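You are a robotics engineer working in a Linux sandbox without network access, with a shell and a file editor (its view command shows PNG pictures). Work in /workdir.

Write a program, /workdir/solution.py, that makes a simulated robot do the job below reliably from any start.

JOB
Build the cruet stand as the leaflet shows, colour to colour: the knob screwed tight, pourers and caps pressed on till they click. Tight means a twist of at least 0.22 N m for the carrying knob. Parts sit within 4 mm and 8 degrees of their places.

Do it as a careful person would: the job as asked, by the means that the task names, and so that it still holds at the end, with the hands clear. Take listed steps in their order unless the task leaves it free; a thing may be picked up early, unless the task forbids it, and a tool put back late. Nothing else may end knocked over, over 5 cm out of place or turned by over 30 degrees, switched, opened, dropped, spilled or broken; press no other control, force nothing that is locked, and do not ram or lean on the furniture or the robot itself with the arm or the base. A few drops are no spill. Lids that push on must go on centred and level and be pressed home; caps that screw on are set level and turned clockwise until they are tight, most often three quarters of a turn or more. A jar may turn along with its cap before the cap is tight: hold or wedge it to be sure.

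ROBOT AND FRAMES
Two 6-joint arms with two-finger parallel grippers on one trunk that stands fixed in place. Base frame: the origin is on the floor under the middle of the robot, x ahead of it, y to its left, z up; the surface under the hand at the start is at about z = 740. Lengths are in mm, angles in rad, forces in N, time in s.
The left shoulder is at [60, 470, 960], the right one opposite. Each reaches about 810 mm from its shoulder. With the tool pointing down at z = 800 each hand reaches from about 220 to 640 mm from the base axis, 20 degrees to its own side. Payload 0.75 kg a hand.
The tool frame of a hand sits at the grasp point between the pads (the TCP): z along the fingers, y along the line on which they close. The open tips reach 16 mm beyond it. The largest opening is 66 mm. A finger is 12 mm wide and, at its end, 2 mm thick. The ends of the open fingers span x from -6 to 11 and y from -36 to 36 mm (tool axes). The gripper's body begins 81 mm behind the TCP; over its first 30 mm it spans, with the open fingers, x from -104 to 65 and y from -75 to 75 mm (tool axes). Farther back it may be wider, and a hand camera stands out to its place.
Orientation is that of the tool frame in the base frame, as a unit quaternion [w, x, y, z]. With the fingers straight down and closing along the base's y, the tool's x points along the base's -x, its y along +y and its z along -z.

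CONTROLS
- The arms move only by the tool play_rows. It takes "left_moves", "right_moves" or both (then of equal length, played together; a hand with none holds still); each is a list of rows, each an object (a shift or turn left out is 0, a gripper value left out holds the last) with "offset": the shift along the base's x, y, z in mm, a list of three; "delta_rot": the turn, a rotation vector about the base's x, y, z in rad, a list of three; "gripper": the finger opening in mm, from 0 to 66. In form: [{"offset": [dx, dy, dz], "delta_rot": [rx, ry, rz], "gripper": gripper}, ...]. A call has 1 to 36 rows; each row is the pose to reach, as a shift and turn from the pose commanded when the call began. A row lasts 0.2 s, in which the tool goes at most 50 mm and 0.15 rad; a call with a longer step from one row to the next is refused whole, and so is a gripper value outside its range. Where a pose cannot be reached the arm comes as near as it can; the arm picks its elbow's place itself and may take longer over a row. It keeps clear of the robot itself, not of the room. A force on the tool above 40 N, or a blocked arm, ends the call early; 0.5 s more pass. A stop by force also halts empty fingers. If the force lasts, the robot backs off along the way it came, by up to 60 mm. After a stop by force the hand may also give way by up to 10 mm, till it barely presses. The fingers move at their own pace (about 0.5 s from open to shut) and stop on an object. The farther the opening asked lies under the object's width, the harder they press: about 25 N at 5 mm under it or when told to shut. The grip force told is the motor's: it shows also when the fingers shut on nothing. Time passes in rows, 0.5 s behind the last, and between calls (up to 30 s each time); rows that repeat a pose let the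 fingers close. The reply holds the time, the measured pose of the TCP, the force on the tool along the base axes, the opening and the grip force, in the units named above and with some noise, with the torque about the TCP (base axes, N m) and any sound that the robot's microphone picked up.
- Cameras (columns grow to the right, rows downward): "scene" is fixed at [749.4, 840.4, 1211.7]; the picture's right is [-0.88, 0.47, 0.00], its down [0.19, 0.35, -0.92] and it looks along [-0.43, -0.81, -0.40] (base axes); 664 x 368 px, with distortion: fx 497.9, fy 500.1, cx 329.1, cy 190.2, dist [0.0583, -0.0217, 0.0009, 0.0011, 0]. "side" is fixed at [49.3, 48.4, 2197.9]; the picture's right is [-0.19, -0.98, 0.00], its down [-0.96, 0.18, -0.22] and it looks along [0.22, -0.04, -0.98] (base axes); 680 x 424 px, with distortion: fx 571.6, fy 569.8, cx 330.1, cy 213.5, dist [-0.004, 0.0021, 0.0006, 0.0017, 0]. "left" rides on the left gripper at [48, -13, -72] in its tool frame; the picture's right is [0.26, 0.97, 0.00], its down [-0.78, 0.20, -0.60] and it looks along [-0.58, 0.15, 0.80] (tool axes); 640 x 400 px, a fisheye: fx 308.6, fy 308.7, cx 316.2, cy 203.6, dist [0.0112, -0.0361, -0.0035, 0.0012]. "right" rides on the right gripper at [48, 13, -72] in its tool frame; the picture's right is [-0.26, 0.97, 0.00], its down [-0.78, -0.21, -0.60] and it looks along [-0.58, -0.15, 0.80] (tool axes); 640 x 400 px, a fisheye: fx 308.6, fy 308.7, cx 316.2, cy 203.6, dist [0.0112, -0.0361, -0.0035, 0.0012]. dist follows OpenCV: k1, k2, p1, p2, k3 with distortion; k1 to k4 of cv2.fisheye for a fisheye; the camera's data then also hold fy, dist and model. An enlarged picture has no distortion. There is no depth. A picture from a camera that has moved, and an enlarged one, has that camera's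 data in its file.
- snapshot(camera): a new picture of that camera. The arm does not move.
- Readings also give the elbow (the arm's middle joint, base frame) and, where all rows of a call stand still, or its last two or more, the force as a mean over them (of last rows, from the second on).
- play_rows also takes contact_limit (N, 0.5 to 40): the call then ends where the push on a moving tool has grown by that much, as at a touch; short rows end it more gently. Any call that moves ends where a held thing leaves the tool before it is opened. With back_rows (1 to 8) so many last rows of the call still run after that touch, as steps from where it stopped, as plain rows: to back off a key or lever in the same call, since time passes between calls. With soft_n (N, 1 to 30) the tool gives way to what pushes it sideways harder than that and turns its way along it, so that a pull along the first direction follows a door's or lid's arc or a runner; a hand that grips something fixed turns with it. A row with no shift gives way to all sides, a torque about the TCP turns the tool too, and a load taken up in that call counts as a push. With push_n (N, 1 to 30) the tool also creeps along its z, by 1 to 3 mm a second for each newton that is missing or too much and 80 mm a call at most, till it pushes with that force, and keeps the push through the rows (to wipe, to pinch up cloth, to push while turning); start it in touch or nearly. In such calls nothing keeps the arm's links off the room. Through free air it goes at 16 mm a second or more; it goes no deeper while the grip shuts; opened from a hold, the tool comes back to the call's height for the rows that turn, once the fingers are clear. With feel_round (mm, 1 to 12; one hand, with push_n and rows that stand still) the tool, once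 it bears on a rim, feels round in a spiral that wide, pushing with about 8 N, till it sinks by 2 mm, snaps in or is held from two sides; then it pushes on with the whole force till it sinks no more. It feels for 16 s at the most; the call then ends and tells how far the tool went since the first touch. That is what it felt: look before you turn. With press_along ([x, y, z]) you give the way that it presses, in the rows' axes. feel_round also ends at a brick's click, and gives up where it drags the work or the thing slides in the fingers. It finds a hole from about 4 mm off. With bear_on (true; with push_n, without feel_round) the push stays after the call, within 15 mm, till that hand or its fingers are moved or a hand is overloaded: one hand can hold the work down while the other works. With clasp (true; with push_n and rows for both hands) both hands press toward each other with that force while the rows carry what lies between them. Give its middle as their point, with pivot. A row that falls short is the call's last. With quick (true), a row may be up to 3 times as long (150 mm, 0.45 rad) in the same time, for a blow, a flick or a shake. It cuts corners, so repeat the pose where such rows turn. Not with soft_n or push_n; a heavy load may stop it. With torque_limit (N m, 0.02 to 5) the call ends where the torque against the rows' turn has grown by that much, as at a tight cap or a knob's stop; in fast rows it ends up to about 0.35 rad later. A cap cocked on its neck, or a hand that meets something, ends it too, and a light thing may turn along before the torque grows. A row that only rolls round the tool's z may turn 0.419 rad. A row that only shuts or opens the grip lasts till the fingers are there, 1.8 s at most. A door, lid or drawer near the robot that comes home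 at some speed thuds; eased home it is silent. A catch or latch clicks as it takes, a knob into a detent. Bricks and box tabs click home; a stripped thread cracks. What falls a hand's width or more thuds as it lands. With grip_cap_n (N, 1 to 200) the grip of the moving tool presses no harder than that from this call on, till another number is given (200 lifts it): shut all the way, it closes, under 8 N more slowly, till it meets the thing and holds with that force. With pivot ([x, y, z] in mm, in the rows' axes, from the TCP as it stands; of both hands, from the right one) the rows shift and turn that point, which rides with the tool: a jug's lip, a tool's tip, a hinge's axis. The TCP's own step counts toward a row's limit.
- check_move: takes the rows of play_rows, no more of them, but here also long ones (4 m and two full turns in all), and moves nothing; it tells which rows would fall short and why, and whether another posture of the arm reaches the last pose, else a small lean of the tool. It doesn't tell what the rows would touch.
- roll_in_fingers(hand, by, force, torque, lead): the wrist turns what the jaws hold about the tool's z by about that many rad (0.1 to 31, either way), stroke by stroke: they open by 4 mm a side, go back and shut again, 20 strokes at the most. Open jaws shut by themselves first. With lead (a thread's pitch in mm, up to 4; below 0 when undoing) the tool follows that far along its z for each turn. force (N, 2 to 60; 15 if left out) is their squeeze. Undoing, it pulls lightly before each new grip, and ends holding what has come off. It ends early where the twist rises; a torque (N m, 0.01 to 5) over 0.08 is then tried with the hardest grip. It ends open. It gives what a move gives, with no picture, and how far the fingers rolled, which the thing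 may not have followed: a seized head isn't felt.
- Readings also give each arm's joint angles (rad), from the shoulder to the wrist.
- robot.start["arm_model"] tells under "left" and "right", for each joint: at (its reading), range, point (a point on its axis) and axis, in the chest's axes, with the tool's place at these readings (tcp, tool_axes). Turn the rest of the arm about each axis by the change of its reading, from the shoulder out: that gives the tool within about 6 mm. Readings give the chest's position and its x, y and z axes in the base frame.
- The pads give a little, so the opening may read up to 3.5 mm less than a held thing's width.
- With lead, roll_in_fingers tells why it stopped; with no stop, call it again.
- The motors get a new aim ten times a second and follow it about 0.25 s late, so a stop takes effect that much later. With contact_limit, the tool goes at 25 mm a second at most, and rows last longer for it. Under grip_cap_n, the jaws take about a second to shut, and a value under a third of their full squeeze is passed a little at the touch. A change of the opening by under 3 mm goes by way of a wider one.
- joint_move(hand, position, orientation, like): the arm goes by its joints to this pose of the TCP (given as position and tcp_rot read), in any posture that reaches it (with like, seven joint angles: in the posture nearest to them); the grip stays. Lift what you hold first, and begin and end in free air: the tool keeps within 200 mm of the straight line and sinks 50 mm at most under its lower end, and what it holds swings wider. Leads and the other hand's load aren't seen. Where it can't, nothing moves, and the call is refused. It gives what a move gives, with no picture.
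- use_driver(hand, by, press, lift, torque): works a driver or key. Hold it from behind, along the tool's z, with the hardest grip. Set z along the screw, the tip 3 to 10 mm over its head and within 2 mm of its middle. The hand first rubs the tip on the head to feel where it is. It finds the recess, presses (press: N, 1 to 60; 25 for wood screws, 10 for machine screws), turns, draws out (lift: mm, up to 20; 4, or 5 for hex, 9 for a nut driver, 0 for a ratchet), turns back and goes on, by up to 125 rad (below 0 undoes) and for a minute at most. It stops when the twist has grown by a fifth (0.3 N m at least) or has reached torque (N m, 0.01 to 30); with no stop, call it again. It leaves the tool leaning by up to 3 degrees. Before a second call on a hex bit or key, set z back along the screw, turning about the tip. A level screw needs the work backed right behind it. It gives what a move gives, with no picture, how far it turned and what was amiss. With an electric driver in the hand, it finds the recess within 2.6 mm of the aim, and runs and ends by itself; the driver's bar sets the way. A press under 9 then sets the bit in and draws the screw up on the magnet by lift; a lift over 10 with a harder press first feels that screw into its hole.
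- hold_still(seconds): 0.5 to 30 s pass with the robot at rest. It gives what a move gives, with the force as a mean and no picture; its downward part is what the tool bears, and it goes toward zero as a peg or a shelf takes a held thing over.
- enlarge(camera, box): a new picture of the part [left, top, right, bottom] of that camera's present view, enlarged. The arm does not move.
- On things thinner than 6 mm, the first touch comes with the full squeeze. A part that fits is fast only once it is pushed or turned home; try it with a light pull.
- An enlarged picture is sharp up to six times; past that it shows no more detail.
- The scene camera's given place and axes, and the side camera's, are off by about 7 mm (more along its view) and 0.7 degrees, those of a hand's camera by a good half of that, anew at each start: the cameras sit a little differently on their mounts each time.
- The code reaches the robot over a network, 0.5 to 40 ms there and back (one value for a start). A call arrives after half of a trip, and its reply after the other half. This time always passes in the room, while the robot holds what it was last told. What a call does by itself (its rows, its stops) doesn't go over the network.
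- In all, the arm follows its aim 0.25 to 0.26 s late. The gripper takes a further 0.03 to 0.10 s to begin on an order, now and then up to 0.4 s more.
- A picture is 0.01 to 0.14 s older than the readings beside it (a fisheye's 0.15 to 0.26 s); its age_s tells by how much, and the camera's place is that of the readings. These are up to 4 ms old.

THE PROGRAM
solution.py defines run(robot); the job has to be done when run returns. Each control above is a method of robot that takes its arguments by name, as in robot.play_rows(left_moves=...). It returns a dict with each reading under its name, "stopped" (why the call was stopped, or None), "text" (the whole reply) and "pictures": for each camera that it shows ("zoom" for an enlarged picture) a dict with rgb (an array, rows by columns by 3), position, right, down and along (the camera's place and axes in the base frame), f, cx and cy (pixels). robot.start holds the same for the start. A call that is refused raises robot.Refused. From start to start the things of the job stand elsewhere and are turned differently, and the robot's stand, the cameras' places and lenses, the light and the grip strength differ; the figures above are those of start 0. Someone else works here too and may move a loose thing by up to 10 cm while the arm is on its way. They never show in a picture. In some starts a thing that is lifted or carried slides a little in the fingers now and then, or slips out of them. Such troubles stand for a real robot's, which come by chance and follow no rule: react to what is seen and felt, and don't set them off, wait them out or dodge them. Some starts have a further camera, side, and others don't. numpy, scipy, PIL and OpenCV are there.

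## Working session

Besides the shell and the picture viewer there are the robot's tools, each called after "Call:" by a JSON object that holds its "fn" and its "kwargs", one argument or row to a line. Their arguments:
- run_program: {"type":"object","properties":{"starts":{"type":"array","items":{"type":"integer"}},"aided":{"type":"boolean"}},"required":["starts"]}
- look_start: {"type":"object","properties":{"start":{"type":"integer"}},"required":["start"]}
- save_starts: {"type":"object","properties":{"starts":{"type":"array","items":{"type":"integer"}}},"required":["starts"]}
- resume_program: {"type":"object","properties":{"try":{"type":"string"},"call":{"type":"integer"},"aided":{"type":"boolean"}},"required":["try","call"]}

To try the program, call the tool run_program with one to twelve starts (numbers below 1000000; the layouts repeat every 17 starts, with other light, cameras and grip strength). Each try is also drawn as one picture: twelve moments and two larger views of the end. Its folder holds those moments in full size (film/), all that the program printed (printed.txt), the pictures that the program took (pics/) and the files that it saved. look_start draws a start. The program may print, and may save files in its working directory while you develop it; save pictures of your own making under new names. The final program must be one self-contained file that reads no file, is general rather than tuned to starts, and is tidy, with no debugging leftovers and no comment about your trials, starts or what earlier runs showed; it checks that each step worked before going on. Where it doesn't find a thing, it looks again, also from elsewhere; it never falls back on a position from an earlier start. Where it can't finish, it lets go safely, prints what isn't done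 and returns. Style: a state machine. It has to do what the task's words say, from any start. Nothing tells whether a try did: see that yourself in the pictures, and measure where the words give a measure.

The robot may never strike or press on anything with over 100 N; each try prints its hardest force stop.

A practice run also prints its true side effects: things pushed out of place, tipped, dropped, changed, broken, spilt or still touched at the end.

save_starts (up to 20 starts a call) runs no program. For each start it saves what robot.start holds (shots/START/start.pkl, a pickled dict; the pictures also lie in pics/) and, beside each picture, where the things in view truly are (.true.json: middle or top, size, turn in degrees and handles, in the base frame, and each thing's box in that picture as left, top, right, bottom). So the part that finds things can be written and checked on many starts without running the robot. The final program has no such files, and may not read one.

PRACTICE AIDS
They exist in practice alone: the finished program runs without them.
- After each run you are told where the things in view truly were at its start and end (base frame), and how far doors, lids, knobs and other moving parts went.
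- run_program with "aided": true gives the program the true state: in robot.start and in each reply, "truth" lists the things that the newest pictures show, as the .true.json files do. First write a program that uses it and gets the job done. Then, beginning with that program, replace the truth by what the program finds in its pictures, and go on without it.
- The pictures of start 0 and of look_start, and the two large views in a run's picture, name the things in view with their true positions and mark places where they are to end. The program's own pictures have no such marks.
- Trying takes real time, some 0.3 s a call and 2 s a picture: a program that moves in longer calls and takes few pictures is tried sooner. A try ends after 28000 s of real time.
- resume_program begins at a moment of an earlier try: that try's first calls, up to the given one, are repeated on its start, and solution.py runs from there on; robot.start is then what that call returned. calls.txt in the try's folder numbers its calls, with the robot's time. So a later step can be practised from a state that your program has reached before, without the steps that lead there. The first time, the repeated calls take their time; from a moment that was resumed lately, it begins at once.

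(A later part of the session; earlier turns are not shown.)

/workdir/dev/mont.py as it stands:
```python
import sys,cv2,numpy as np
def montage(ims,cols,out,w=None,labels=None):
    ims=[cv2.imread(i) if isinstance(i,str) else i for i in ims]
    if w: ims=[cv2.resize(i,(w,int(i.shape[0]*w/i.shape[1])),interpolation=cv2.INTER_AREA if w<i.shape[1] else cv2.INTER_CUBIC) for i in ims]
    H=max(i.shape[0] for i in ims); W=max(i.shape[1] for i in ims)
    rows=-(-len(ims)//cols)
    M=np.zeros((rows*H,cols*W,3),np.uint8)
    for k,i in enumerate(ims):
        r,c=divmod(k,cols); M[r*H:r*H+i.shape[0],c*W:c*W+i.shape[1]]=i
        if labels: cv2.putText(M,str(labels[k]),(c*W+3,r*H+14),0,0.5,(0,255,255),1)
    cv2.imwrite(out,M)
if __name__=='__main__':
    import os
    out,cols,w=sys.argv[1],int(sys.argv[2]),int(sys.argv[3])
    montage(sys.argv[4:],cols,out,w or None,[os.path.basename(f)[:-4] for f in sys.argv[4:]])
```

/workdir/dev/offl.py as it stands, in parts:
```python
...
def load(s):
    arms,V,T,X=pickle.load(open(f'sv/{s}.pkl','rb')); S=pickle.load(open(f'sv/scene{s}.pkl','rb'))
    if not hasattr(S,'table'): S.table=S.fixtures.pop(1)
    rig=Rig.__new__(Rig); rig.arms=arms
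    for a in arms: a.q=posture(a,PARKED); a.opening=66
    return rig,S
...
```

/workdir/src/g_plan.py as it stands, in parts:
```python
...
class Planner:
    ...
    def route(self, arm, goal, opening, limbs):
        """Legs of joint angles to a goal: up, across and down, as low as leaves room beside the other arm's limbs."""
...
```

```bash
cd /workdir; paste -d'|' /tmp/x24[6-8] | sed 's/grip //g'; awk '$1>=98 && $1<=113' runs/021_start245/log.txt | cut -c1-150; awk '$1>=700 && $1<=800' runs/021_start246/log.txt | grep -v stroke | cut -c1-170 | head -50
```

```text
loosen {} 33.4 ran -0.16 cw -40 -91.0|loosen {} 33.3 ran -0.12 cw -41 -86.0|loosen {} 20.5 ran -0.21 cw -29 1.0
slow {0.04} 33.8 row 3  cw -28 -91.0|slow {0.04} 32.7 ran 0.20 cw -18 -86.0|slow {0.04} 21.3 ran 0.29 cw -7 0.0
slow {0.04} 33.8 row 5  cw -16 -93.0|slow {0.04} 33.2 row 18 cw 1 -87.0|slow {0.04} 21.2 row 4  cw -6 0.0
slow {0.04} 32.9 row 18 cw -1 -95.0|slow {0.04} 33.1 ran 0.34 cw 9 -87.0|slow {0.04} 21.0 ran 0.23 cw 1 0.0
slow {0.08} 33.1 row 18 cw 5 -94.0|slow {0.08} 32.7 ran 0.26 cw 11 -88.0|slow {0.08} 21.4 ran 0.26 cw 2 -1.0
slow {0.12} 32.9 row 2  cw 8 -94.0|slow {0.12} 32.8 ran 0.39 cw 13 -88.0|slow {0.12} 20.6 ran 0.24 cw 3 -1.0
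slow {0.16} 32.7 row 20 cw 9 -94.0|slow {0.16} 32.6 row 5  cw 13 -88.0|slow {0.16} 21.3 ran 0.23 cw 5 -1.0
slow {0.2} 32.9 ran 0.36 cw 11 -94.0|slow {0.2} 33.3 ran 0.44 cw 14 -88.0|slow {0.2} 20.7 ran 0.30 cw 6 -1.0
slow {0.25} 32.9 ran 0.38 cw 13 -95.0|slow {0.25} 33.0 ran 0.51 cw 16 -88.0|slow {0.25} 20.8 ran 0.31 cw 8 -1.0
slow {0.3} 33.1 ran 0.50 cw 14 -96.0|slow {0.3} 33.2 ran 0.42 cw 17 -88.0|slow {0.3} 21.3 ran 0.35 cw 9 -1.0
loosen {} 32.0 ran -0.46 cw 14 -96.0|loosen {} 33.1 ran -0.38 cw 17 -88.0|loosen {} 20.6 ran -0.28 cw 8 -1.0
loosen {} 32.9 ran -0.26 cw -25 -96.0|loosen {} 33.0 ran -0.37 cw 16 -88.0|loosen {} 20.9 ran -0.25 cw 8 -1.0
fast {0.2} 21.2 row 6  cw -5 -96.0|loosen {} 33.4 ran -0.37 cw 16 -88.0|loosen {} 20.8 ran -0.28 cw 7 -1.0
slow {0.2} 20.2 row 5  cw -4 -96.0|fast {0.2} 21.2 row 3  cw 16 -88.0|fast {0.2} 20.9 ran 0.30 cw 7 -2.0
slow {} 18.4 ran 0.26 cw -2 -96.0|slow {0.2} 18.6 ran 0.47 cw 16 -88.0|slow {0.2} 20.7 ran 0.31 cw 8 -2.0
fast {} 18.2 ran 0.41 cw 1 -96.0|slow {} 17.9 ran 0.31 cw 16 -88.0|slow {} 20.5 ran 0.36 cw 8 -2.0
fast {} 18.3 ran 0.30 cw 1 -96.0|fast {} 19.6 ran 0.27 cw 16 -88.0|fast {} 20.4 ran 0.28 cw 9 -2.0
loosen {} 32.1 ran -0.21 cw -32 -96.0|fast {} 17.9 ran 0.27 cw 16 -88.0|fast {} 21.0 ran 0.35 cw 9 -2.0
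fast {0.2} 20.6 row 6  cw -8 -98.0|loosen {} 31.6 ran -0.46 cw 16 -88.0|loosen {} 21.5 ran -0.37 cw 8 -2.0
slow {0.2} 19.3 ran 0.22 cw -5 -100.0|loosen {} 32.8 ran -0.35 cw 15 -88.0|loosen {} 21.2 ran -0.32 cw 8 -2.0
slow {} 18.8 ran 0.32 cw -4 -100.0|loosen {} 33.7 ran -0.35 cw 15 -88.0|loosen {} 20.6 ran -0.30 cw 8 -2.0
|fast {0.2} 17.2 row 5  cw 15 -93.0|fast {0.2} 21.0 row 5  cw 8 -10.0
|slow {0.2} 18.1 ran 0.26 cw 15 -96.0|slow {0.2} 20.7 row 7  cw 7 -10.0
|slow {} 17.3 ran 0.40 cw 15 -96.0|slow {} 19.1 ran 0.31 cw 8 -11.0
|fast {} 18.0 ran 0.41 cw 15 -100.0|
  98  117.8 grasp miss [0.2 0.8 0.2]
  99  118.9 closed 47.4 33.4 48
 100  120.5 == CARRY red cruet real 158
 100  120.5 place l1.0 l65 h-6 w48
 100  120.5 watch r-0.8 l43 h120 w0
 103  126.2 stand | stand m0.74 d[-0.4  0.4  0.2] t0.1 
 104  129.6 == ALIGN red cruet real 169
 107  130.7 measure | red cruet m0.56/0.56/0.00 d[ 0.3  0.1 -0.4] t11.2 | stand m0.75/0.75/0.72 d[ 0.1 -0.1  0. ] t0.1 | link [-0.1 -0.3 -0.1]
 107  130.7 SETBACK the left arm cannot reach that far
 107  130.7 == RECOVER red cruet real 172
 108  131.7 == CARRY red cruet real 172
 108  131.7 place l1.0 l66 h-6 w48
 108  131.7 watch r-0.8 l54 h100 w0
 111  134.8 stand | stand m0.75 d[0.3 0.3 0.3] t0.1 
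 112  134.8 SETBACK a move was refused: row 1 steps farther than a row can; nothing moved
 112  134.8 == RECOVER red cruet real 178
 113  135.9 == CARRY red cruet real 178
 113  135.9 place l1.0 l66 h-6 w48
 113  135.9 watch r-0.7 l43 h80 w0
 700 1058.3 closed 30.1 19.5 34
 703 1063.9 X slow {} grip 18.8 ran 0.32 cw -4 -100.0
 706 1069.5 closed 29.5 19.0 34
 706 1069.5 SETBACK the fingers missed the knob
 706 1069.5 == RECOVER knob real 1476
 708 1071.5 == CHOOSE knob real 1479
 708 1071.5 == COME_BACK knob real 1479
 708 1071.5 watch l-0.7 l54 h-80 w0
 711 1074.6 stand | stand m0.14 d[ 3.5 -6.1 -2.2] t0.0 
 711 1074.6 SETBACK the stand is not to be seen
 711 1074.6 == RECOVER knob real 1481
 711 1074.6 == SEARCH knob real 1481
 799 1176.1 calib (np.float64(0.21409794468337198), 595) sta0.52 cru0.61 cru0.51 cru0.57 cru0.71 col0.52 kno0.77 pou0.81 pou0.88 pou0.92 pou0.83 gua0.76 col0.82 was0.63 c
 799 1176.1 == CHOOSE knob real 1559
 799 1176.1 == COME_BACK knob real 1559
 799 1176.1 watch l-0.6 l26 h-80 w0
```

```bash
cd /workdir/dev; export OMP_NUM_THREADS=1 OPENBLAS_NUM_THREADS=1
python - <<'E'
from lib import *
np.set_printoptions(precision=2,suppress=True,linewidth=200)
arms,M=pickle.load(open('/workdir/runs/021_start245/moves.pkl','rb'))
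for m in M:
    if 99<m['n']<109 and m['arm']=='left': print(m['n'],m['rows'],m['aim'],m['q'])
job=pickle.load(open('/workdir/runs/021_start245/ck/100.pkl','rb')); P=job.planner; a=job.arm
goal=[m for m in M if m['n']==104][0]['asked'][0]
for leg in P.route(a,goal,48,[]): print(np.array(leg)[::2]); print()
E
awk '$1>=936 && $1<=956 || $1>=1205 && $1<=1224 || $1>=1270 && $1<=1284' ../runs/021_start247/log.txt | grep -v "grasp miss" | cut -c1-150
```

```text
100 5 [-0.17  0.5   2.09 -2.3   0.75  2.73] [-0.18  0.54  2.09 -2.3   0.75  2.74]
104 26 [-1.2   1.07  0.82  1.34  1.03 -1.72] [-0.53  0.47  1.61 -0.31  0.14  0.33]
108 1 [-1.2   1.07  0.82  1.34  1.03 -1.72] [-0.53  0.47  1.61 -0.3   0.14  0.33]
[[-0.18  0.54  2.09 -2.3   0.75  2.74]
 [-0.18  0.42  2.1  -2.2   0.68  2.61]
 [-0.18  0.31  2.09 -2.06  0.61  2.44]
 [-0.18  0.22  2.06 -1.88  0.55  2.23]]

[[-0.18  0.22  2.06 -1.88  0.55  2.23]
 [-0.22  0.25  2.   -1.92  0.49  2.22]
 [-0.27  0.28  1.95 -1.96  0.43  2.22]
 [-0.31  0.31  1.89 -2.02  0.37  2.23]
 [-0.35  0.34  1.83 -2.08  0.31  2.25]
 [-0.4   0.38  1.78 -2.17  0.24  2.31]
 [-0.44  0.41  1.72 -2.32  0.18  2.42]
 [-0.45  0.41  1.71 -2.11  0.18  2.21]
 [-0.46  0.42  1.7  -1.91  0.18  1.99]
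 [-0.47  0.43  1.68 -1.7   0.18  1.78]
 [-0.48  0.43  1.67 -1.49  0.18  1.57]
 [-0.49  0.44  1.66 -1.29  0.18  1.36]
 [-0.5   0.45  1.65 -1.08  0.18  1.14]
 [-0.51  0.45  1.64 -0.88  0.18  0.93]
 [-0.51  0.46  1.63 -0.67  0.18  0.72]
 [-0.52  0.47  1.61 -0.47  0.18  0.51]
 [-0.53  0.47  1.6  -0.26  0.18  0.3 ]
 [-0.54  0.48  1.59 -0.06  0.18  0.08]
 [-0.55  0.49  1.58  0.15  0.18 -0.13]
 [-0.56  0.49  1.57  0.36  0.17 -0.34]
 [-0.57  0.5   1.56  0.56  0.17 -0.55]
 [-0.58  0.51  1.54  0.77  0.17 -0.76]
 [-0.59  0.51  1.53  0.97  0.17 -0.98]
 [-0.6   0.52  1.52  1.18  0.17 -1.19]
 [-0.61  0.53  1.51  1.38  0.17 -1.4 ]
 [-0.61  0.53  1.5   1.59  0.17 -1.61]
 [-0.64  0.55  1.46  1.6   0.2  -1.64]
 [-0.69  0.58  1.41  1.48  0.27 -1.54]
 [-0.73  0.61  1.35  1.4   0.34 -1.5 ]
 [-0.77  0.65  1.29  1.35  0.41 -1.47]
 [-0.82  0.68  1.23  1.32  0.48 -1.46]
 [-0.86  0.71  1.18  1.29  0.55 -1.45]
 [-0.91  0.74  1.12  1.27  0.62 -1.45]
 [-0.95  0.77  1.06  1.25  0.7  -1.45]
 [-0.99  0.81  1.01  1.23  0.77 -1.46]
 [-1.04  0.84  0.95  1.22  0.84 -1.46]
 [-1.08  0.87  0.89  1.21  0.92 -1.47]
 [-1.13  0.9   0.84  1.2   0.99 -1.47]
 [-1.17  0.93  0.78  1.2   1.07 -1.48]
 [-1.19  0.95  0.75  1.19  1.1  -1.48]]

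[[-1.19  0.95  0.75  1.19  1.1  -1.48]
 [-1.19  0.99  0.81  1.24  1.07 -1.58]
 [-1.19  1.05  0.83  1.29  1.04 -1.67]]

 937 1398.3 == CHECK knob real 1750
 940 1399.3 check | knob m0.77/0.82/0.69 d[0.3 0.8 0.1] t0.2 | stand m0.55/0.00/0.55 d[0.2 0.5 0. ] t0.0 | collar m0.78/0.62/0.81 d[ 0.4  0.5 -0. ] t0
 940 1399.3 checked [-0.2 -0.3 -0.1] 0.19
 940 1399.3 == CHOOSE knob real 1752
 940 1399.3 == LOOK green pourer real 1752
 943 1403.5 look | green pourer m0.71 d[-0.3  0.1 -0.1] t0.2 | link [0. 0. 0.]
 943 1403.5 == REACH green pourer real 1755
 943 1403.5 pick r0.8 l30 h95 w27 False
 946 1410.0 reach | green pourer m0.71/0.72/0.69 d[ 0.2  0.4 -0.3] t0.2 | link [-0.1 -0.5 -0.2]
 946 1410.0 == GRASP green pourer real 1761
 950 1414.4 closed 25.1 32.6 27
 951 1415.9 == SET_DOWN green pourer real 1765
 951 1415.9 SETBACK no free way for the right arm
 951 1415.9 == RECOVER green pourer real 1766
 952 1417.9 == CARRY green pourer real 1768
 952 1417.9 place NONE
 952 1417.9 SETBACK the green pourer cannot be put on as it is held
 952 1417.9 == RECOVER green pourer real 1768
 953 1419.5 == SET_DOWN green pourer real 1769
 956 1423.8 lower -3 aimed 10.59 [ -0.9  -0.  -11.2] [-6.8, -2.1, 3.5]
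1205 1734.4 look | blue cap m0.77 d[ 0.3  0.6 -0.6] t0.2 | link [0. 0. 0.]
1205 1734.4 == REACH blue cap real 2052
1205 1734.4 pick r1.8 l-45 h99 w14 True
1208 1741.8 reach | blue cap m0.73/0.75/0.70 d[-0.1 -0.1  0.1] t0.5 | link [ 0.4  0.4 -0.6]
1208 1741.8 == GRASP blue cap real 2058
1213 1747.1 closed 13.0 32.7 14
1214 1748.6 == CARRY blue cap real 2062
1214 1748.6 place r1.2 l-45 h69 w14
1214 1748.6 watch l-0.9 l43 h-80 w0
1217 1753.6 stand | stand m0.76 d[-0.4 -0.9 -0. ] t0.1 
1218 1757.5 == ALIGN blue cap real 2070
1221 1758.5 measure | blue cap m0.72/0.87/0.46 d[-1.5  1.2  1. ] t14.9 | blue pourer m0.76/0.66/0.85 d[0.1 0.5 0. ] t0.1 | link [ 0.6 -0.  -0.3]
1221 1758.5 == CARRY blue cap real 2072
1221 1758.5 place NONE
1221 1758.5 SETBACK the blue cap cannot be put on as it is held
1221 1758.5 == RECOVER blue cap real 2072
1222 1760.3 == SET_DOWN blue cap real 2073
1270 1820.1 measure | blue cap m0.68/0.67/0.67 d[-0.8 -3.4  0.3] t7.5 | blue pourer m0.70/0.77/0.65 d[-0.2 -1.4  0. ] t0.1 | link [ 0.4  1.9 -0.9]
1270 1820.1 gate 12 1 [  0.3   2.3 -12.7]
1273 1823.8 lower 5 aimed 17.95 [  0.1  -1.1 -20. ] [-6.1, -4.2, 0.2]
1274 1824.7 lower 5 aimed 14.45 [  0.3   0.3 -14.4] [-1.1, -1.3, 2.0]
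1275 1825.6 lower 5 aimed 10.95 [ -0.5   0.  -14.6] [-2.6, -3.4, 2.8]
1276 1826.5 lower 5 aimed 7.45 [ -0.4  -1.1 -12.9] [1.5, 2.3, 4.0]
1277 1827.4 lower 5 aimed 3.95 [-0.6  1.2 -6.9] [4.1, 3.6, 3.9]
1278 1828.3 lower 5 aimed 1.01 [ 0.4 -0.1 -5.3] [-2.4, -0.8, 2.7]
1281 1829.3 measure | blue cap m0.66/0.82/0.42 d[-0.7  0.2 -1. ] t12.4 | blue pourer m0.51/0.50/0.49 d[-0.1 -1.4  0. ] t0.1 | link [ 0.6  1.5 -0.9]
1281 1829.3 gate 12 2 [ 0.8 -3.8 -4.3]
1282 1831.0 SETBACK the right arm cannot reach that far
1282 1831.0 == RECOVER blue cap real 2147
1283 1832.6 == CARRY blue cap real 2148
1283 1832.6 place NONE
1283 1832.6 SETBACK the blue cap cannot be put on as it is held
1283 1832.6 == RECOVER blue cap real 2148
1284 1834.2 == SET_DOWN blue cap real 2149
```

```bash
cd /workdir; wc -l src/*.py; dev/go.sh '{}'; cat dev/go.sh; ls dev runs | head -120
```

```text
   108 src/a_head.py
   130 src/b_arm.py
   257 src/b_shapes.py
    67 src/b_zparts.py
   197 src/c_view.py
   119 src/c_zfit.py
   187 src/d_rig.py
   240 src/e_find.py
   103 src/f_scene.py
   377 src/g_plan.py
   606 src/h_job.py
  2391 total
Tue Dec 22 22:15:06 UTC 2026
#!/bin/bash
# go.sh '{"stop": "done>=2", "try": "...", "call": n, "exec": "file"}'
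echo "$1" > /workdir/dev/cfg.json; cp /workdir/dev/devrun.py /workdir/solution.py; cd /workdir/dev && python -c "import lib"; date
dev:
__pycache__
a.png
b.png
cfg.json
cols.pkl
cols2.pkl
devrun.py
draw.py
ed.py
exp_fine.py
exp_geo.py
exp_survey.py
f1.py
f2.py
f3.py
f4.py
fit2.py
fitm.py
g6.py
geo1.py
geo2.py
geo6.pkl
go.sh
kin.py
lf.py
lib.py
m.py
m_scene0.png
m_scene1.png
m_side0.png
m_side1.png
mont.py
mv.py
offl.py
order_survey.py
p1.py
p2.py
p3.py
pick_survey.py
prep_sv.py
s1.txt
s2.txt
sfm.py
shape.py
st2.py
stiff.py
sum.sh
sv
t1.py
t10.py
t11.py
t2.py
t3.py
t4.py
t5.py
t6.py
t7.py
t8.py
t9.py
tcal.py
truth.py
x_screw.py
x_tight.py

runs:
002_start5
003_start5
004_start1000
004_start2001
004_start5
005_start6
006_start170
006_start171
006_start172
006_start173
006_start174
006_start175
006_start176
006_start177
006_start178
006_start179
006_start180
006_start181
007_start182
007_start183
007_start184
007_start185
007_start186
008_start171
008_start179
009_start171
009_start188
010_start171
011_start171
012_start171
013_start171
013_start188
014_start171
015_start171
016_start171
017_start205
017_start213
017_start222
017_start230
018_start205
018_start213
018_start222
018_start230
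019_start238
019_start239
019_start240
020_start241
020_start242
020_start243
020_start244
021_start245
021_start246
021_start247
021_start248
```

```bash
cd /workdir; cat src/a_head.py src/b_arm.py src/d_rig.py
```

```text
"""Builds the cruet stand with two arms, by the pictures of the two hand cameras."""

import itertools
import re
from contextlib import suppress
from dataclasses import dataclass, replace
from enum import Enum, auto
from functools import cached_property, lru_cache

import cv2
import numpy as np
from scipy import fft, ndimage, sparse
from scipy.spatial import ConvexHull, cKDTree
from scipy.spatial.transform import Rotation

# --------------------------------------------------------------------------- geometry

TABLE_Z = 740.0
UP = np.array([0.0, 0.0, 1.0])


def dot(a, b):
    return np.einsum("...i,...i->...", a, b)


def norm(v):
    return np.sqrt(dot(v, v))


def unit(v):
    return v / (norm(v)[..., None] + 1e-12)


def cross(a, b):
    a, b, next_, last = np.asarray(a), np.asarray(b), (1, 2, 0), (2, 0, 1)
    return a.take(next_, -1) * b.take(last, -1) - a.take(last, -1) * b.take(next_, -1)


def rot_x(a):
    c, s = np.cos(a), np.sin(a)
    return np.array([[1, 0, 0], [0, c, -s], [0, s, c]])


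def rot_y(a):
    c, s = np.cos(a), np.sin(a)
    return np.array([[c, 0, s], [0, 1, 0], [-s, 0, c]])


def rot_z(a):
    c, s = np.cos(a), np.sin(a)
    return np.array([[c, -s, 0], [s, c, 0], [0, 0, 1]])


def rot_of(vector):
    return cv2.Rodrigues(np.array(vector, float))[0]


def vector_of(rot):
    return Rotation.from_matrix(rot).as_rotvec()


def rot_between(a, b):
    """The smallest turn that takes the direction a to the direction b."""
    axis = cross(a, b)
    if norm(axis) < 1e-9:
        return np.eye(3) if np.dot(a, b) > 0 else rot_x(np.pi)
    return rot_of(unit(axis) * np.arctan2(norm(axis), np.dot(a, b)))


def angle_between(a, b):
    return np.arctan2(norm(cross(a, b)), np.dot(a, b))


def frame(position=(0, 0, 0), rot=None):
    pose = np.eye(4)
    pose[:3, 3] = position
    if rot is not None:
        pose[:3, :3] = rot
    return pose


def inverse(pose):
    return frame(-pose[:3, 3] @ pose[:3, :3], pose[:3, :3].T)


def apply(pose, points):
    return np.asarray(points) @ pose[:3, :3].T + pose[:3, 3]


def shifted(pose, offset):
    return frame(pose[:3, 3] + offset, pose[:3, :3])


def turned(pose, rot, about):
    """The pose after a turn (base axes) about a point."""
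    return frame(about + rot @ (pose[:3, 3] - about), rot @ pose[:3, :3])


def skew(v):
    """Cross-product matrices of a stack of vectors."""
    return cross(np.eye(3), v[..., None, :])


def ring(radius, z, count):
    a = (np.arange(count) + 0.5) * 2 * np.pi / count
    return np.c_[radius * np.cos(a), radius * np.sin(a), np.full(count, float(z))]


# --------------------------------------------------------------------------- the arms

UPPER_ARM, FOREARM, HAND_LENGTH = 305.86, 300.03, 199.76
UPPER_ARM_RISE = 1.375
WRIST_TO_TOOL = np.array([[0.0, 0, 1], [0, 1, 0], [-1, 0, 0]])
JOINT_LOW = np.array([-2.95, -1.7, 0.5, -2.95, 0.25, -2.95])
JOINT_HIGH = np.array([2.95, 1.19, 3.0, 2.95, 2.1, 2.95])
SLACK = np.array([0.09, 0.028, 0.1, 0.09, 0.09, 0.09])  # by how much a correction may pass these
OUTWARD_LEAN = 0.125  # the most that an upper arm may lean toward the wall
JOINT_PLAY = np.array([4.2, 12.0, 10.0, 3.4, 2.5, 7.5]) * 1e-3  # rad of aim lost to friction
JOINT_SAG = np.array([[0, 0, 0], [18.5, 7.5, 2], [0, 10, 5], [0, 0, 11], [0, 0, 5], [0, 0, 0]]) * 1e-3
JOINT_STIFFNESS = np.array([60.0, 300.0, 300.0, 13.0, 40.0, 12.0]) * 1e3  # N mm per rad
OPEN = 66.0
PAD = np.array([2.0, 0.0, 8.0])  # middle of the pads, in the tool frame


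def tool_rot(heading, lean):
    """Tool axes with level jaws; the fingers lean from straight down toward the heading."""
    return rot_z(heading) @ rot_y(np.pi - lean)


def camera_pose(picture):
    axes = np.array([picture["right"], picture["down"], picture["along"]], float).T
    return frame(picture["position"], Rotation.from_matrix(axes).as_matrix())


class Linkage:
    """Kinematics of one arm, in terms of its joint readings."""

    def __init__(self, shoulder):
        self.shoulder = np.array(shoulder, float)
        self.footing = np.eye(3)  # how the arm's foot is tilted
        self.offsets = np.zeros(6)  # true joint angles minus their readings

    def chain(self, q):
        """Elbow, wrist, the six joint axes and the tool's pose."""
        q = q + self.offsets
        waist = self.footing @ rot_z(q[0])
        elbow = self.shoulder + waist @ rot_y(q[1] - UPPER_ARM_RISE)[:, 0] * UPPER_ARM
        forearm = waist @ rot_y(q[1] + q[2] - np.pi / 2) @ rot_x(q[3])
        wrist = elbow + forearm[:, 0] * FOREARM
        hand = forearm @ rot_y(q[4]) @ rot_x(q[5])
        axes = np.array([waist[:, 2], waist[:, 1], waist[:, 1],
                         forearm[:, 0], forearm[:, 1], hand[:, 0]])
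        return elbow, wrist, axes, frame(wrist + hand[:, 0] * HAND_LENGTH, hand @ WRIST_TO_TOOL)

    def fk(self, q):
        return self.chain(q)[3]

    def jacobian(self, q, point=None):
        """Shift and turn of a point that rides with the tool, for each joint."""
        elbow, wrist, axes, tool = self.chain(q)
        pivots = np.array([self.shoulder, self.shoulder, elbow, wrist, wrist, wrist])
        point = tool[:3, 3] if point is None else point
        return np.c_[cross(axes, point - pivots), axes].T

    def ik(self, tool, lenient=False):
        """Joint readings for a tool pose, or None where it is out of comfortable reach."""
        wrist = (tool[:3, 3] - tool[:3, 2] * HAND_LENGTH - self.shoulder) @ self.footing
        span = np.sqrt(wrist @ wrist)
        if not 150 < span < UPPER_ARM + FOREARM:
            return None
        heading, rise = np.arctan2(wrist[1], wrist[0]), np.arcsin(wrist[2] / span)
        upper = np.arccos((UPPER_ARM**2 + span**2 - FOREARM**2) / (2 * UPPER_ARM * span))
        lower = np.arccos((FOREARM**2 + span**2 - UPPER_ARM**2) / (2 * FOREARM * span))
        shoulder = UPPER_ARM_RISE - rise - upper
        m = (self.footing @ rot_z(heading) @ rot_y(lower - rise)).T @ tool[:3, :3] @ WRIST_TO_TOOL.T
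        q = np.array([heading, shoulder, np.pi / 2 - shoulder - rise + lower,
                      np.arctan2(m[1, 0], -m[2, 0]), np.arccos(min(1.0, max(-1.0, m[0, 0]))),
                      np.arctan2(m[0, 1], m[0, 2])]) - self.offsets
        outward = np.sin(min(shoulder, 0)) * np.sin(heading) * np.sign(self.shoulder[1])
        within = (np.maximum(JOINT_LOW - q, q - JOINT_HIGH) < lenient * SLACK).all()
        return q if within and outward < OUTWARD_LEAN + 0.03 * lenient else None

    def sag(self, q):
        """How far the arm's weight pulls each joint from its aim."""
        elbow, wrist, axes, tool = self.chain(q)
        links = unit(np.array([elbow - self.shoulder, wrist - elbow, tool[:3, 2]]))
        return (axes @ cross(links, -UP).T * JOINT_SAG).sum(1)


class Arm(Linkage):
    """An arm as it truly is, with its camera and its last known state."""

    def __init__(self, name, start):
        self.name = name
        self.side = 1 if name == "left" else -1
        super().__init__([60.0, 470.0 * self.side, 960.0])
        self.told = Linkage(self.shoulder)  # the arm as its controller takes it to be
        self.signs = np.array([-self.side, 1, 1, -self.side, 1, -self.side])
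        self.read(start)
        self.aim = self.q - self.sag(self.q)
        self.way = np.zeros(6)  # from -1 to 1, the side of its play that each joint's aim is on
        self.lens = start["pictures"][name]
        self.told_mount = inverse(self.told.fk(self.q)) @ camera_pose(self.lens)
        self.mount_error = np.eye(4)
        self.gain = np.ones(3)  # the camera's white balance
        self.held = None

    def read(self, reply):
        """Blend the coarse joint readings with the finer reading of the tool's pose."""
        coarse = np.delete(reply[self.name + "_joint angles"], 2) * self.signs
        tool = self.told.fk(coarse)
        rot = Rotation.from_quat(np.roll(reply[self.name + "_tcp_rot"], -1)).as_matrix()
        miss = np.r_[reply[self.name + "_position"] - tool[:3, 3], vector_of(rot @ tool[:3, :3].T)]
        weight = np.array([5.0] * 3 + [1500.0] * 3)
        jac = self.told.jacobian(coarse) * weight[:, None]
        self.q = coarse + np.linalg.solve(jac.T @ jac + np.eye(6) * 1800.0**2,
                                          jac.T @ (miss * weight))
        self.opening = reply[self.name + "_opening"]
        self.grip_force = reply[self.name + "_gripper_force"]

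    def take_up_play(self, step):
        """The change of aim that lets the joints start on this step."""
        way, self.way = self.way, np.clip(self.way + step / 0.001, -1, 1)
        return (self.way - way) * JOINT_PLAY

    def strain(self, q, wrench):
        """The change of aim with which the pads exert a force and torque."""
        return self.jacobian(q, apply(self.fk(q), PAD)).T @ wrench / JOINT_STIFFNESS

    @property
    def tool(self):
        return self.fk(self.q)

    @property
    def mount(self):
        return self.told_mount @ self.mount_error


# --------------------------------------------------------------------------- the robot

ROW_SHIFT, ROW_TURN, ROWS_PER_CALL = 47.0, 0.14, 36
BRISK, GENTLE, CREEPING = (44.0, 0.132), (12.0, 0.1), (4.0, 0.02)  # mm and rad per row
STEERING_GAIN = 0.7
WIDE_BOX = [120, 0, 510, 290]
WEIGHTS = {"cruet": 1.6}  # N


class Setback(Exception):
    """Something did not go as planned."""


class Blocked(Setback):
    """There is no room for a move; nothing has moved."""


class Awry(Setback):
    """The part is held in a way that won't do."""


class Resisted(Setback):
    """A turn has met the twist that it was to stop at."""


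def ease(length):
    """Shares of a way that is so many full rows long, with a soft start and end."""
    middles = np.arange(int(min(length + 3, 2 + 2 * length))) + 0.5
    speeds = np.minimum(2, np.minimum(middles, middles[::-1]))
    return speeds.cumsum() / speeds.sum()


def pose_change(before, after):
    return after[:3, 3] - before[:3, 3], vector_of(after[:3, :3] @ before[:3, :3].T)


def push(down=0.0, twist=0.0):
    """The wrench of a downward force in N and a counter-clockwise twist in N m."""
    return np.array([0, 0, -down, 0, 0, 1000 * twist])


class Rig:
    """The robot's calls, put in terms of joint aims and base-frame points."""

    def __init__(self, robot):
        self.robot = robot
        self.arms = [Arm(name, robot.start) for name in ("left", "right")]
        self.heard = []
        self.still = True

    def other(self, arm):
        return self.arms[arm is self.arms[0]]

    def call(self, control, **arguments):
        try:
            reply = getattr(self.robot, control)(**arguments)
        except self.robot.Refused as refusal:
            raise Blocked(f"a move was refused: {refusal}") from refusal
        for arm in self.arms:
            arm.read(reply)
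            if arm.held:
                arm.held.pose = arm.tool @ arm.grip
        self.heard += re.findall("snap|pop|crack", str(reply.get("heard", "")))
        self.still = control == "hold_still"
        self.reply = reply
        return reply

    def clicked(self):
        return self.heard[-1:] == ["snap"]

    def play(self, arm, aims, grip=None, **options):
        """Play a row for each joint aim, or several where the step to it is long."""
        rows = [arm.aim]
        for aim in aims:
            shift, turn = pose_change(arm.told.fk(rows[-1]), arm.told.fk(aim))
            count = 1 + int(max(norm(shift) / ROW_SHIFT, norm(turn) / ROW_TURN))
            rows += list(np.linspace(rows[-1], aim, count + 1)[1:])
        for batch in np.array_split(rows[1:], 1 + (len(rows) - 2) // ROWS_PER_CALL):
            changes = [pose_change(arm.told.fk(arm.aim), arm.told.fk(aim)) for aim in batch]
            moves = [{"offset": shift.tolist(), "delta_rot": turn.tolist()} for shift, turn in changes]
            if grip is not None:
                moves[0]["gripper"] = float(min(grip, OPEN))
            reply = self.call("play_rows", **{arm.name + "_moves": moves}, **options)
            arm.aim = batch[-1]
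            DEV.motion(arm, len(batch))  # DEV
            if reply["stopped"] or "now the measured one" in reply["text"]:
                self.renew_aims()
                raise (Resisted if "torque grew" in reply["text"] else Setback)(reply["stopped"])

    def renew_aims(self):
        """After a stop the arms' aims are unknown; tell both to stay where they are."""
        for arm in self.arms:
            arm.aim, arm.way = arm.q, np.zeros(6)
            with suppress(Blocked):
                self.swing(arm, arm.q)

    def swing(self, arm, q):
        """Go by the joints, through free air; this also sets the aim afresh."""
        aim = q - arm.sag(q)
        pose = arm.told.fk(aim)
        self.call("joint_move", hand=arm.name, position=pose[:3, 3].tolist(),
                  orientation=np.roll(Rotation.from_matrix(pose[:3, :3]).as_quat(), 1).tolist(),
                  like=np.insert(aim * arm.signs, 2, 0.0).tolist())
        arm.aim, arm.way = aim, np.zeros(6)

    def glide(self, arm, legs, pace=BRISK, wrench=None, **options):
        """Follow lists of joint angles, making up for sag and friction."""
        if wrench is None:
            wrench = push(-WEIGHTS.get(arm.held and arm.held.kind, 0.0))
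        aims, last = [], arm.q
        for leg in legs:
            path = np.array([last, *leg])
            poses = [arm.fk(q) for q in path]
            rows = np.cumsum([0] + [max(norm(shift) / pace[0], norm(turn) / pace[1]) + 1e-6
                                    for shift, turn in map(pose_change, poses, poses[1:])])
            for share in ease(rows[-1]) if rows[-1] > 0.02 else []:
                q = np.array([np.interp(share * rows[-1], rows, joint) for joint in path.T])
                arm.take_up_play(q - last)
                aims.append(q - arm.sag(q) + arm.way * JOINT_PLAY + arm.strain(q, wrench))
                last = q
        DEV.asked = last, wrench, None  # DEV
        self.play(arm, aims or [arm.aim], **options)

    def slide(self, arm, tool, pace=GENTLE, **options):
        """Take the tool along a straight line."""
        begin = arm.tool
        shift, turn = pose_change(begin, tool)
        leg = [arm.ik(frame(begin[:3, 3] + share * shift, rot_of(share * turn) @ begin[:3, :3]), lenient=True)
               for share in np.linspace(0, 1, 2 + int(norm(shift) / 5))[1:]]
        if any(q is None for q in leg):
            raise Setback(f"the {arm.name} arm cannot reach that far")
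        self.glide(arm, [leg], pace, **options)

    def steer(self, arm, point, shift):
        """Shift a point of the tool a little; the wrist, which has least friction, corrects sideways."""
        jacobian = arm.jacobian(arm.q, point)
        fine = np.r_[shift[:2] / max(1, norm(shift[:2]) / 3), 0, 0, 0, 0]
        weighted = jacobian * np.array([1, 1, 0.15, 20, 20, 5])[:, None]
        reluctance = np.diag(np.repeat([500.0, 5.0], 3) ** 2)
        step = STEERING_GAIN * np.linalg.solve(weighted.T @ weighted + reluctance, weighted.T @ fine)
        rest = np.r_[shift[:2] - fine[:2], min(shift[2] - jacobian[2] @ step, -0.3), 0, 0, 0]
        step += np.linalg.solve(jacobian, rest)
        DEV.asked = arm.q + step, shift, point  # DEV
        self.play(arm, [arm.aim + step + arm.take_up_play(step)] * 2)

    def relax(self, arm):
        """Stay in place without pressing."""
        arm.way = np.zeros(6)
        self.play(arm, [arm.q - arm.sag(arm.q)] * 2)

    def set_fingers(self, arm, opening):
        self.play(arm, [arm.aim] * 2, opening)

    def picture(self, arm, box):
        if not self.still:
            self.call("hold_still", seconds=0.5)
        reply = self.robot.enlarge(camera=arm.name, box=[float(v) for v in box])
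        view, other = View(arm, reply["pictures"]["zoom"]), self.other(arm)
        view.other_hand = [Body(finger_blocks(round(other.opening)) + palm_blocks(other.side), other.tool)]
        return view

    def close_up(self, arm, centre, radius):
        """An enlarged picture of a ball in the base frame."""
        local = apply(inverse(arm.tool @ arm.mount), centre)
        rim = local + ring(radius, 0, 16) @ rot_between(UP, unit(local)).T
        pixels = fisheye_pixels(arm.lens, rim)
        size = np.array(arm.lens["rgb"].shape[1::-1])
        low = np.clip(pixels.min(0), 0, size - 40)
        return self.picture(arm, np.r_[low, np.clip(pixels.max(0), low + 40, size)])


# Poses of the left hand (x, y, z, heading, lean, roll); the right hand takes their mirror images.
PARKED = (300, 420, 1030, 0, 0, 0)
SURVEY = [(470, 380, 1040, 0.1, 0.1, -0.2), (460, 170, 1000, 1.2, 0.6, 0.4),
          (520, 260, 1000, 1.3, 0.8, -0.2), (300, 50, 1020, 0.7, 0.6, 0.0),
          (230, 230, 1050, 0.8, 0.5, 0.8), (250, -20, 1040, -0.9, 0.6, -0.4),
          (500, -10, 1050, -1.1, 0.7, 0.9), (520, 120, 1070, -1.4, 0.6, 0.9),
          (590, 390, 1010, -0.9, 0.0, 1.2), (560, 380, 1010, -1.7, 0.0, 0.2),
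          (550, 380, 1060, -1.6, -0.3, 0.0), (360, 390, 1010, -1.9, -0.3, -0.2),
          (360, 390, 1040, -0.6, 0.4, 0.3), (370, 400, 1000, -1.8, 0.1, -1.0)]


def posture(arm, row):
    x, y, z, heading, lean, roll = np.multiply(row, [1, arm.side] * 3)
    return arm.told.ik(frame([x, y, z], tool_rot(heading, lean) @ rot_z(roll))) - arm.offsets
```

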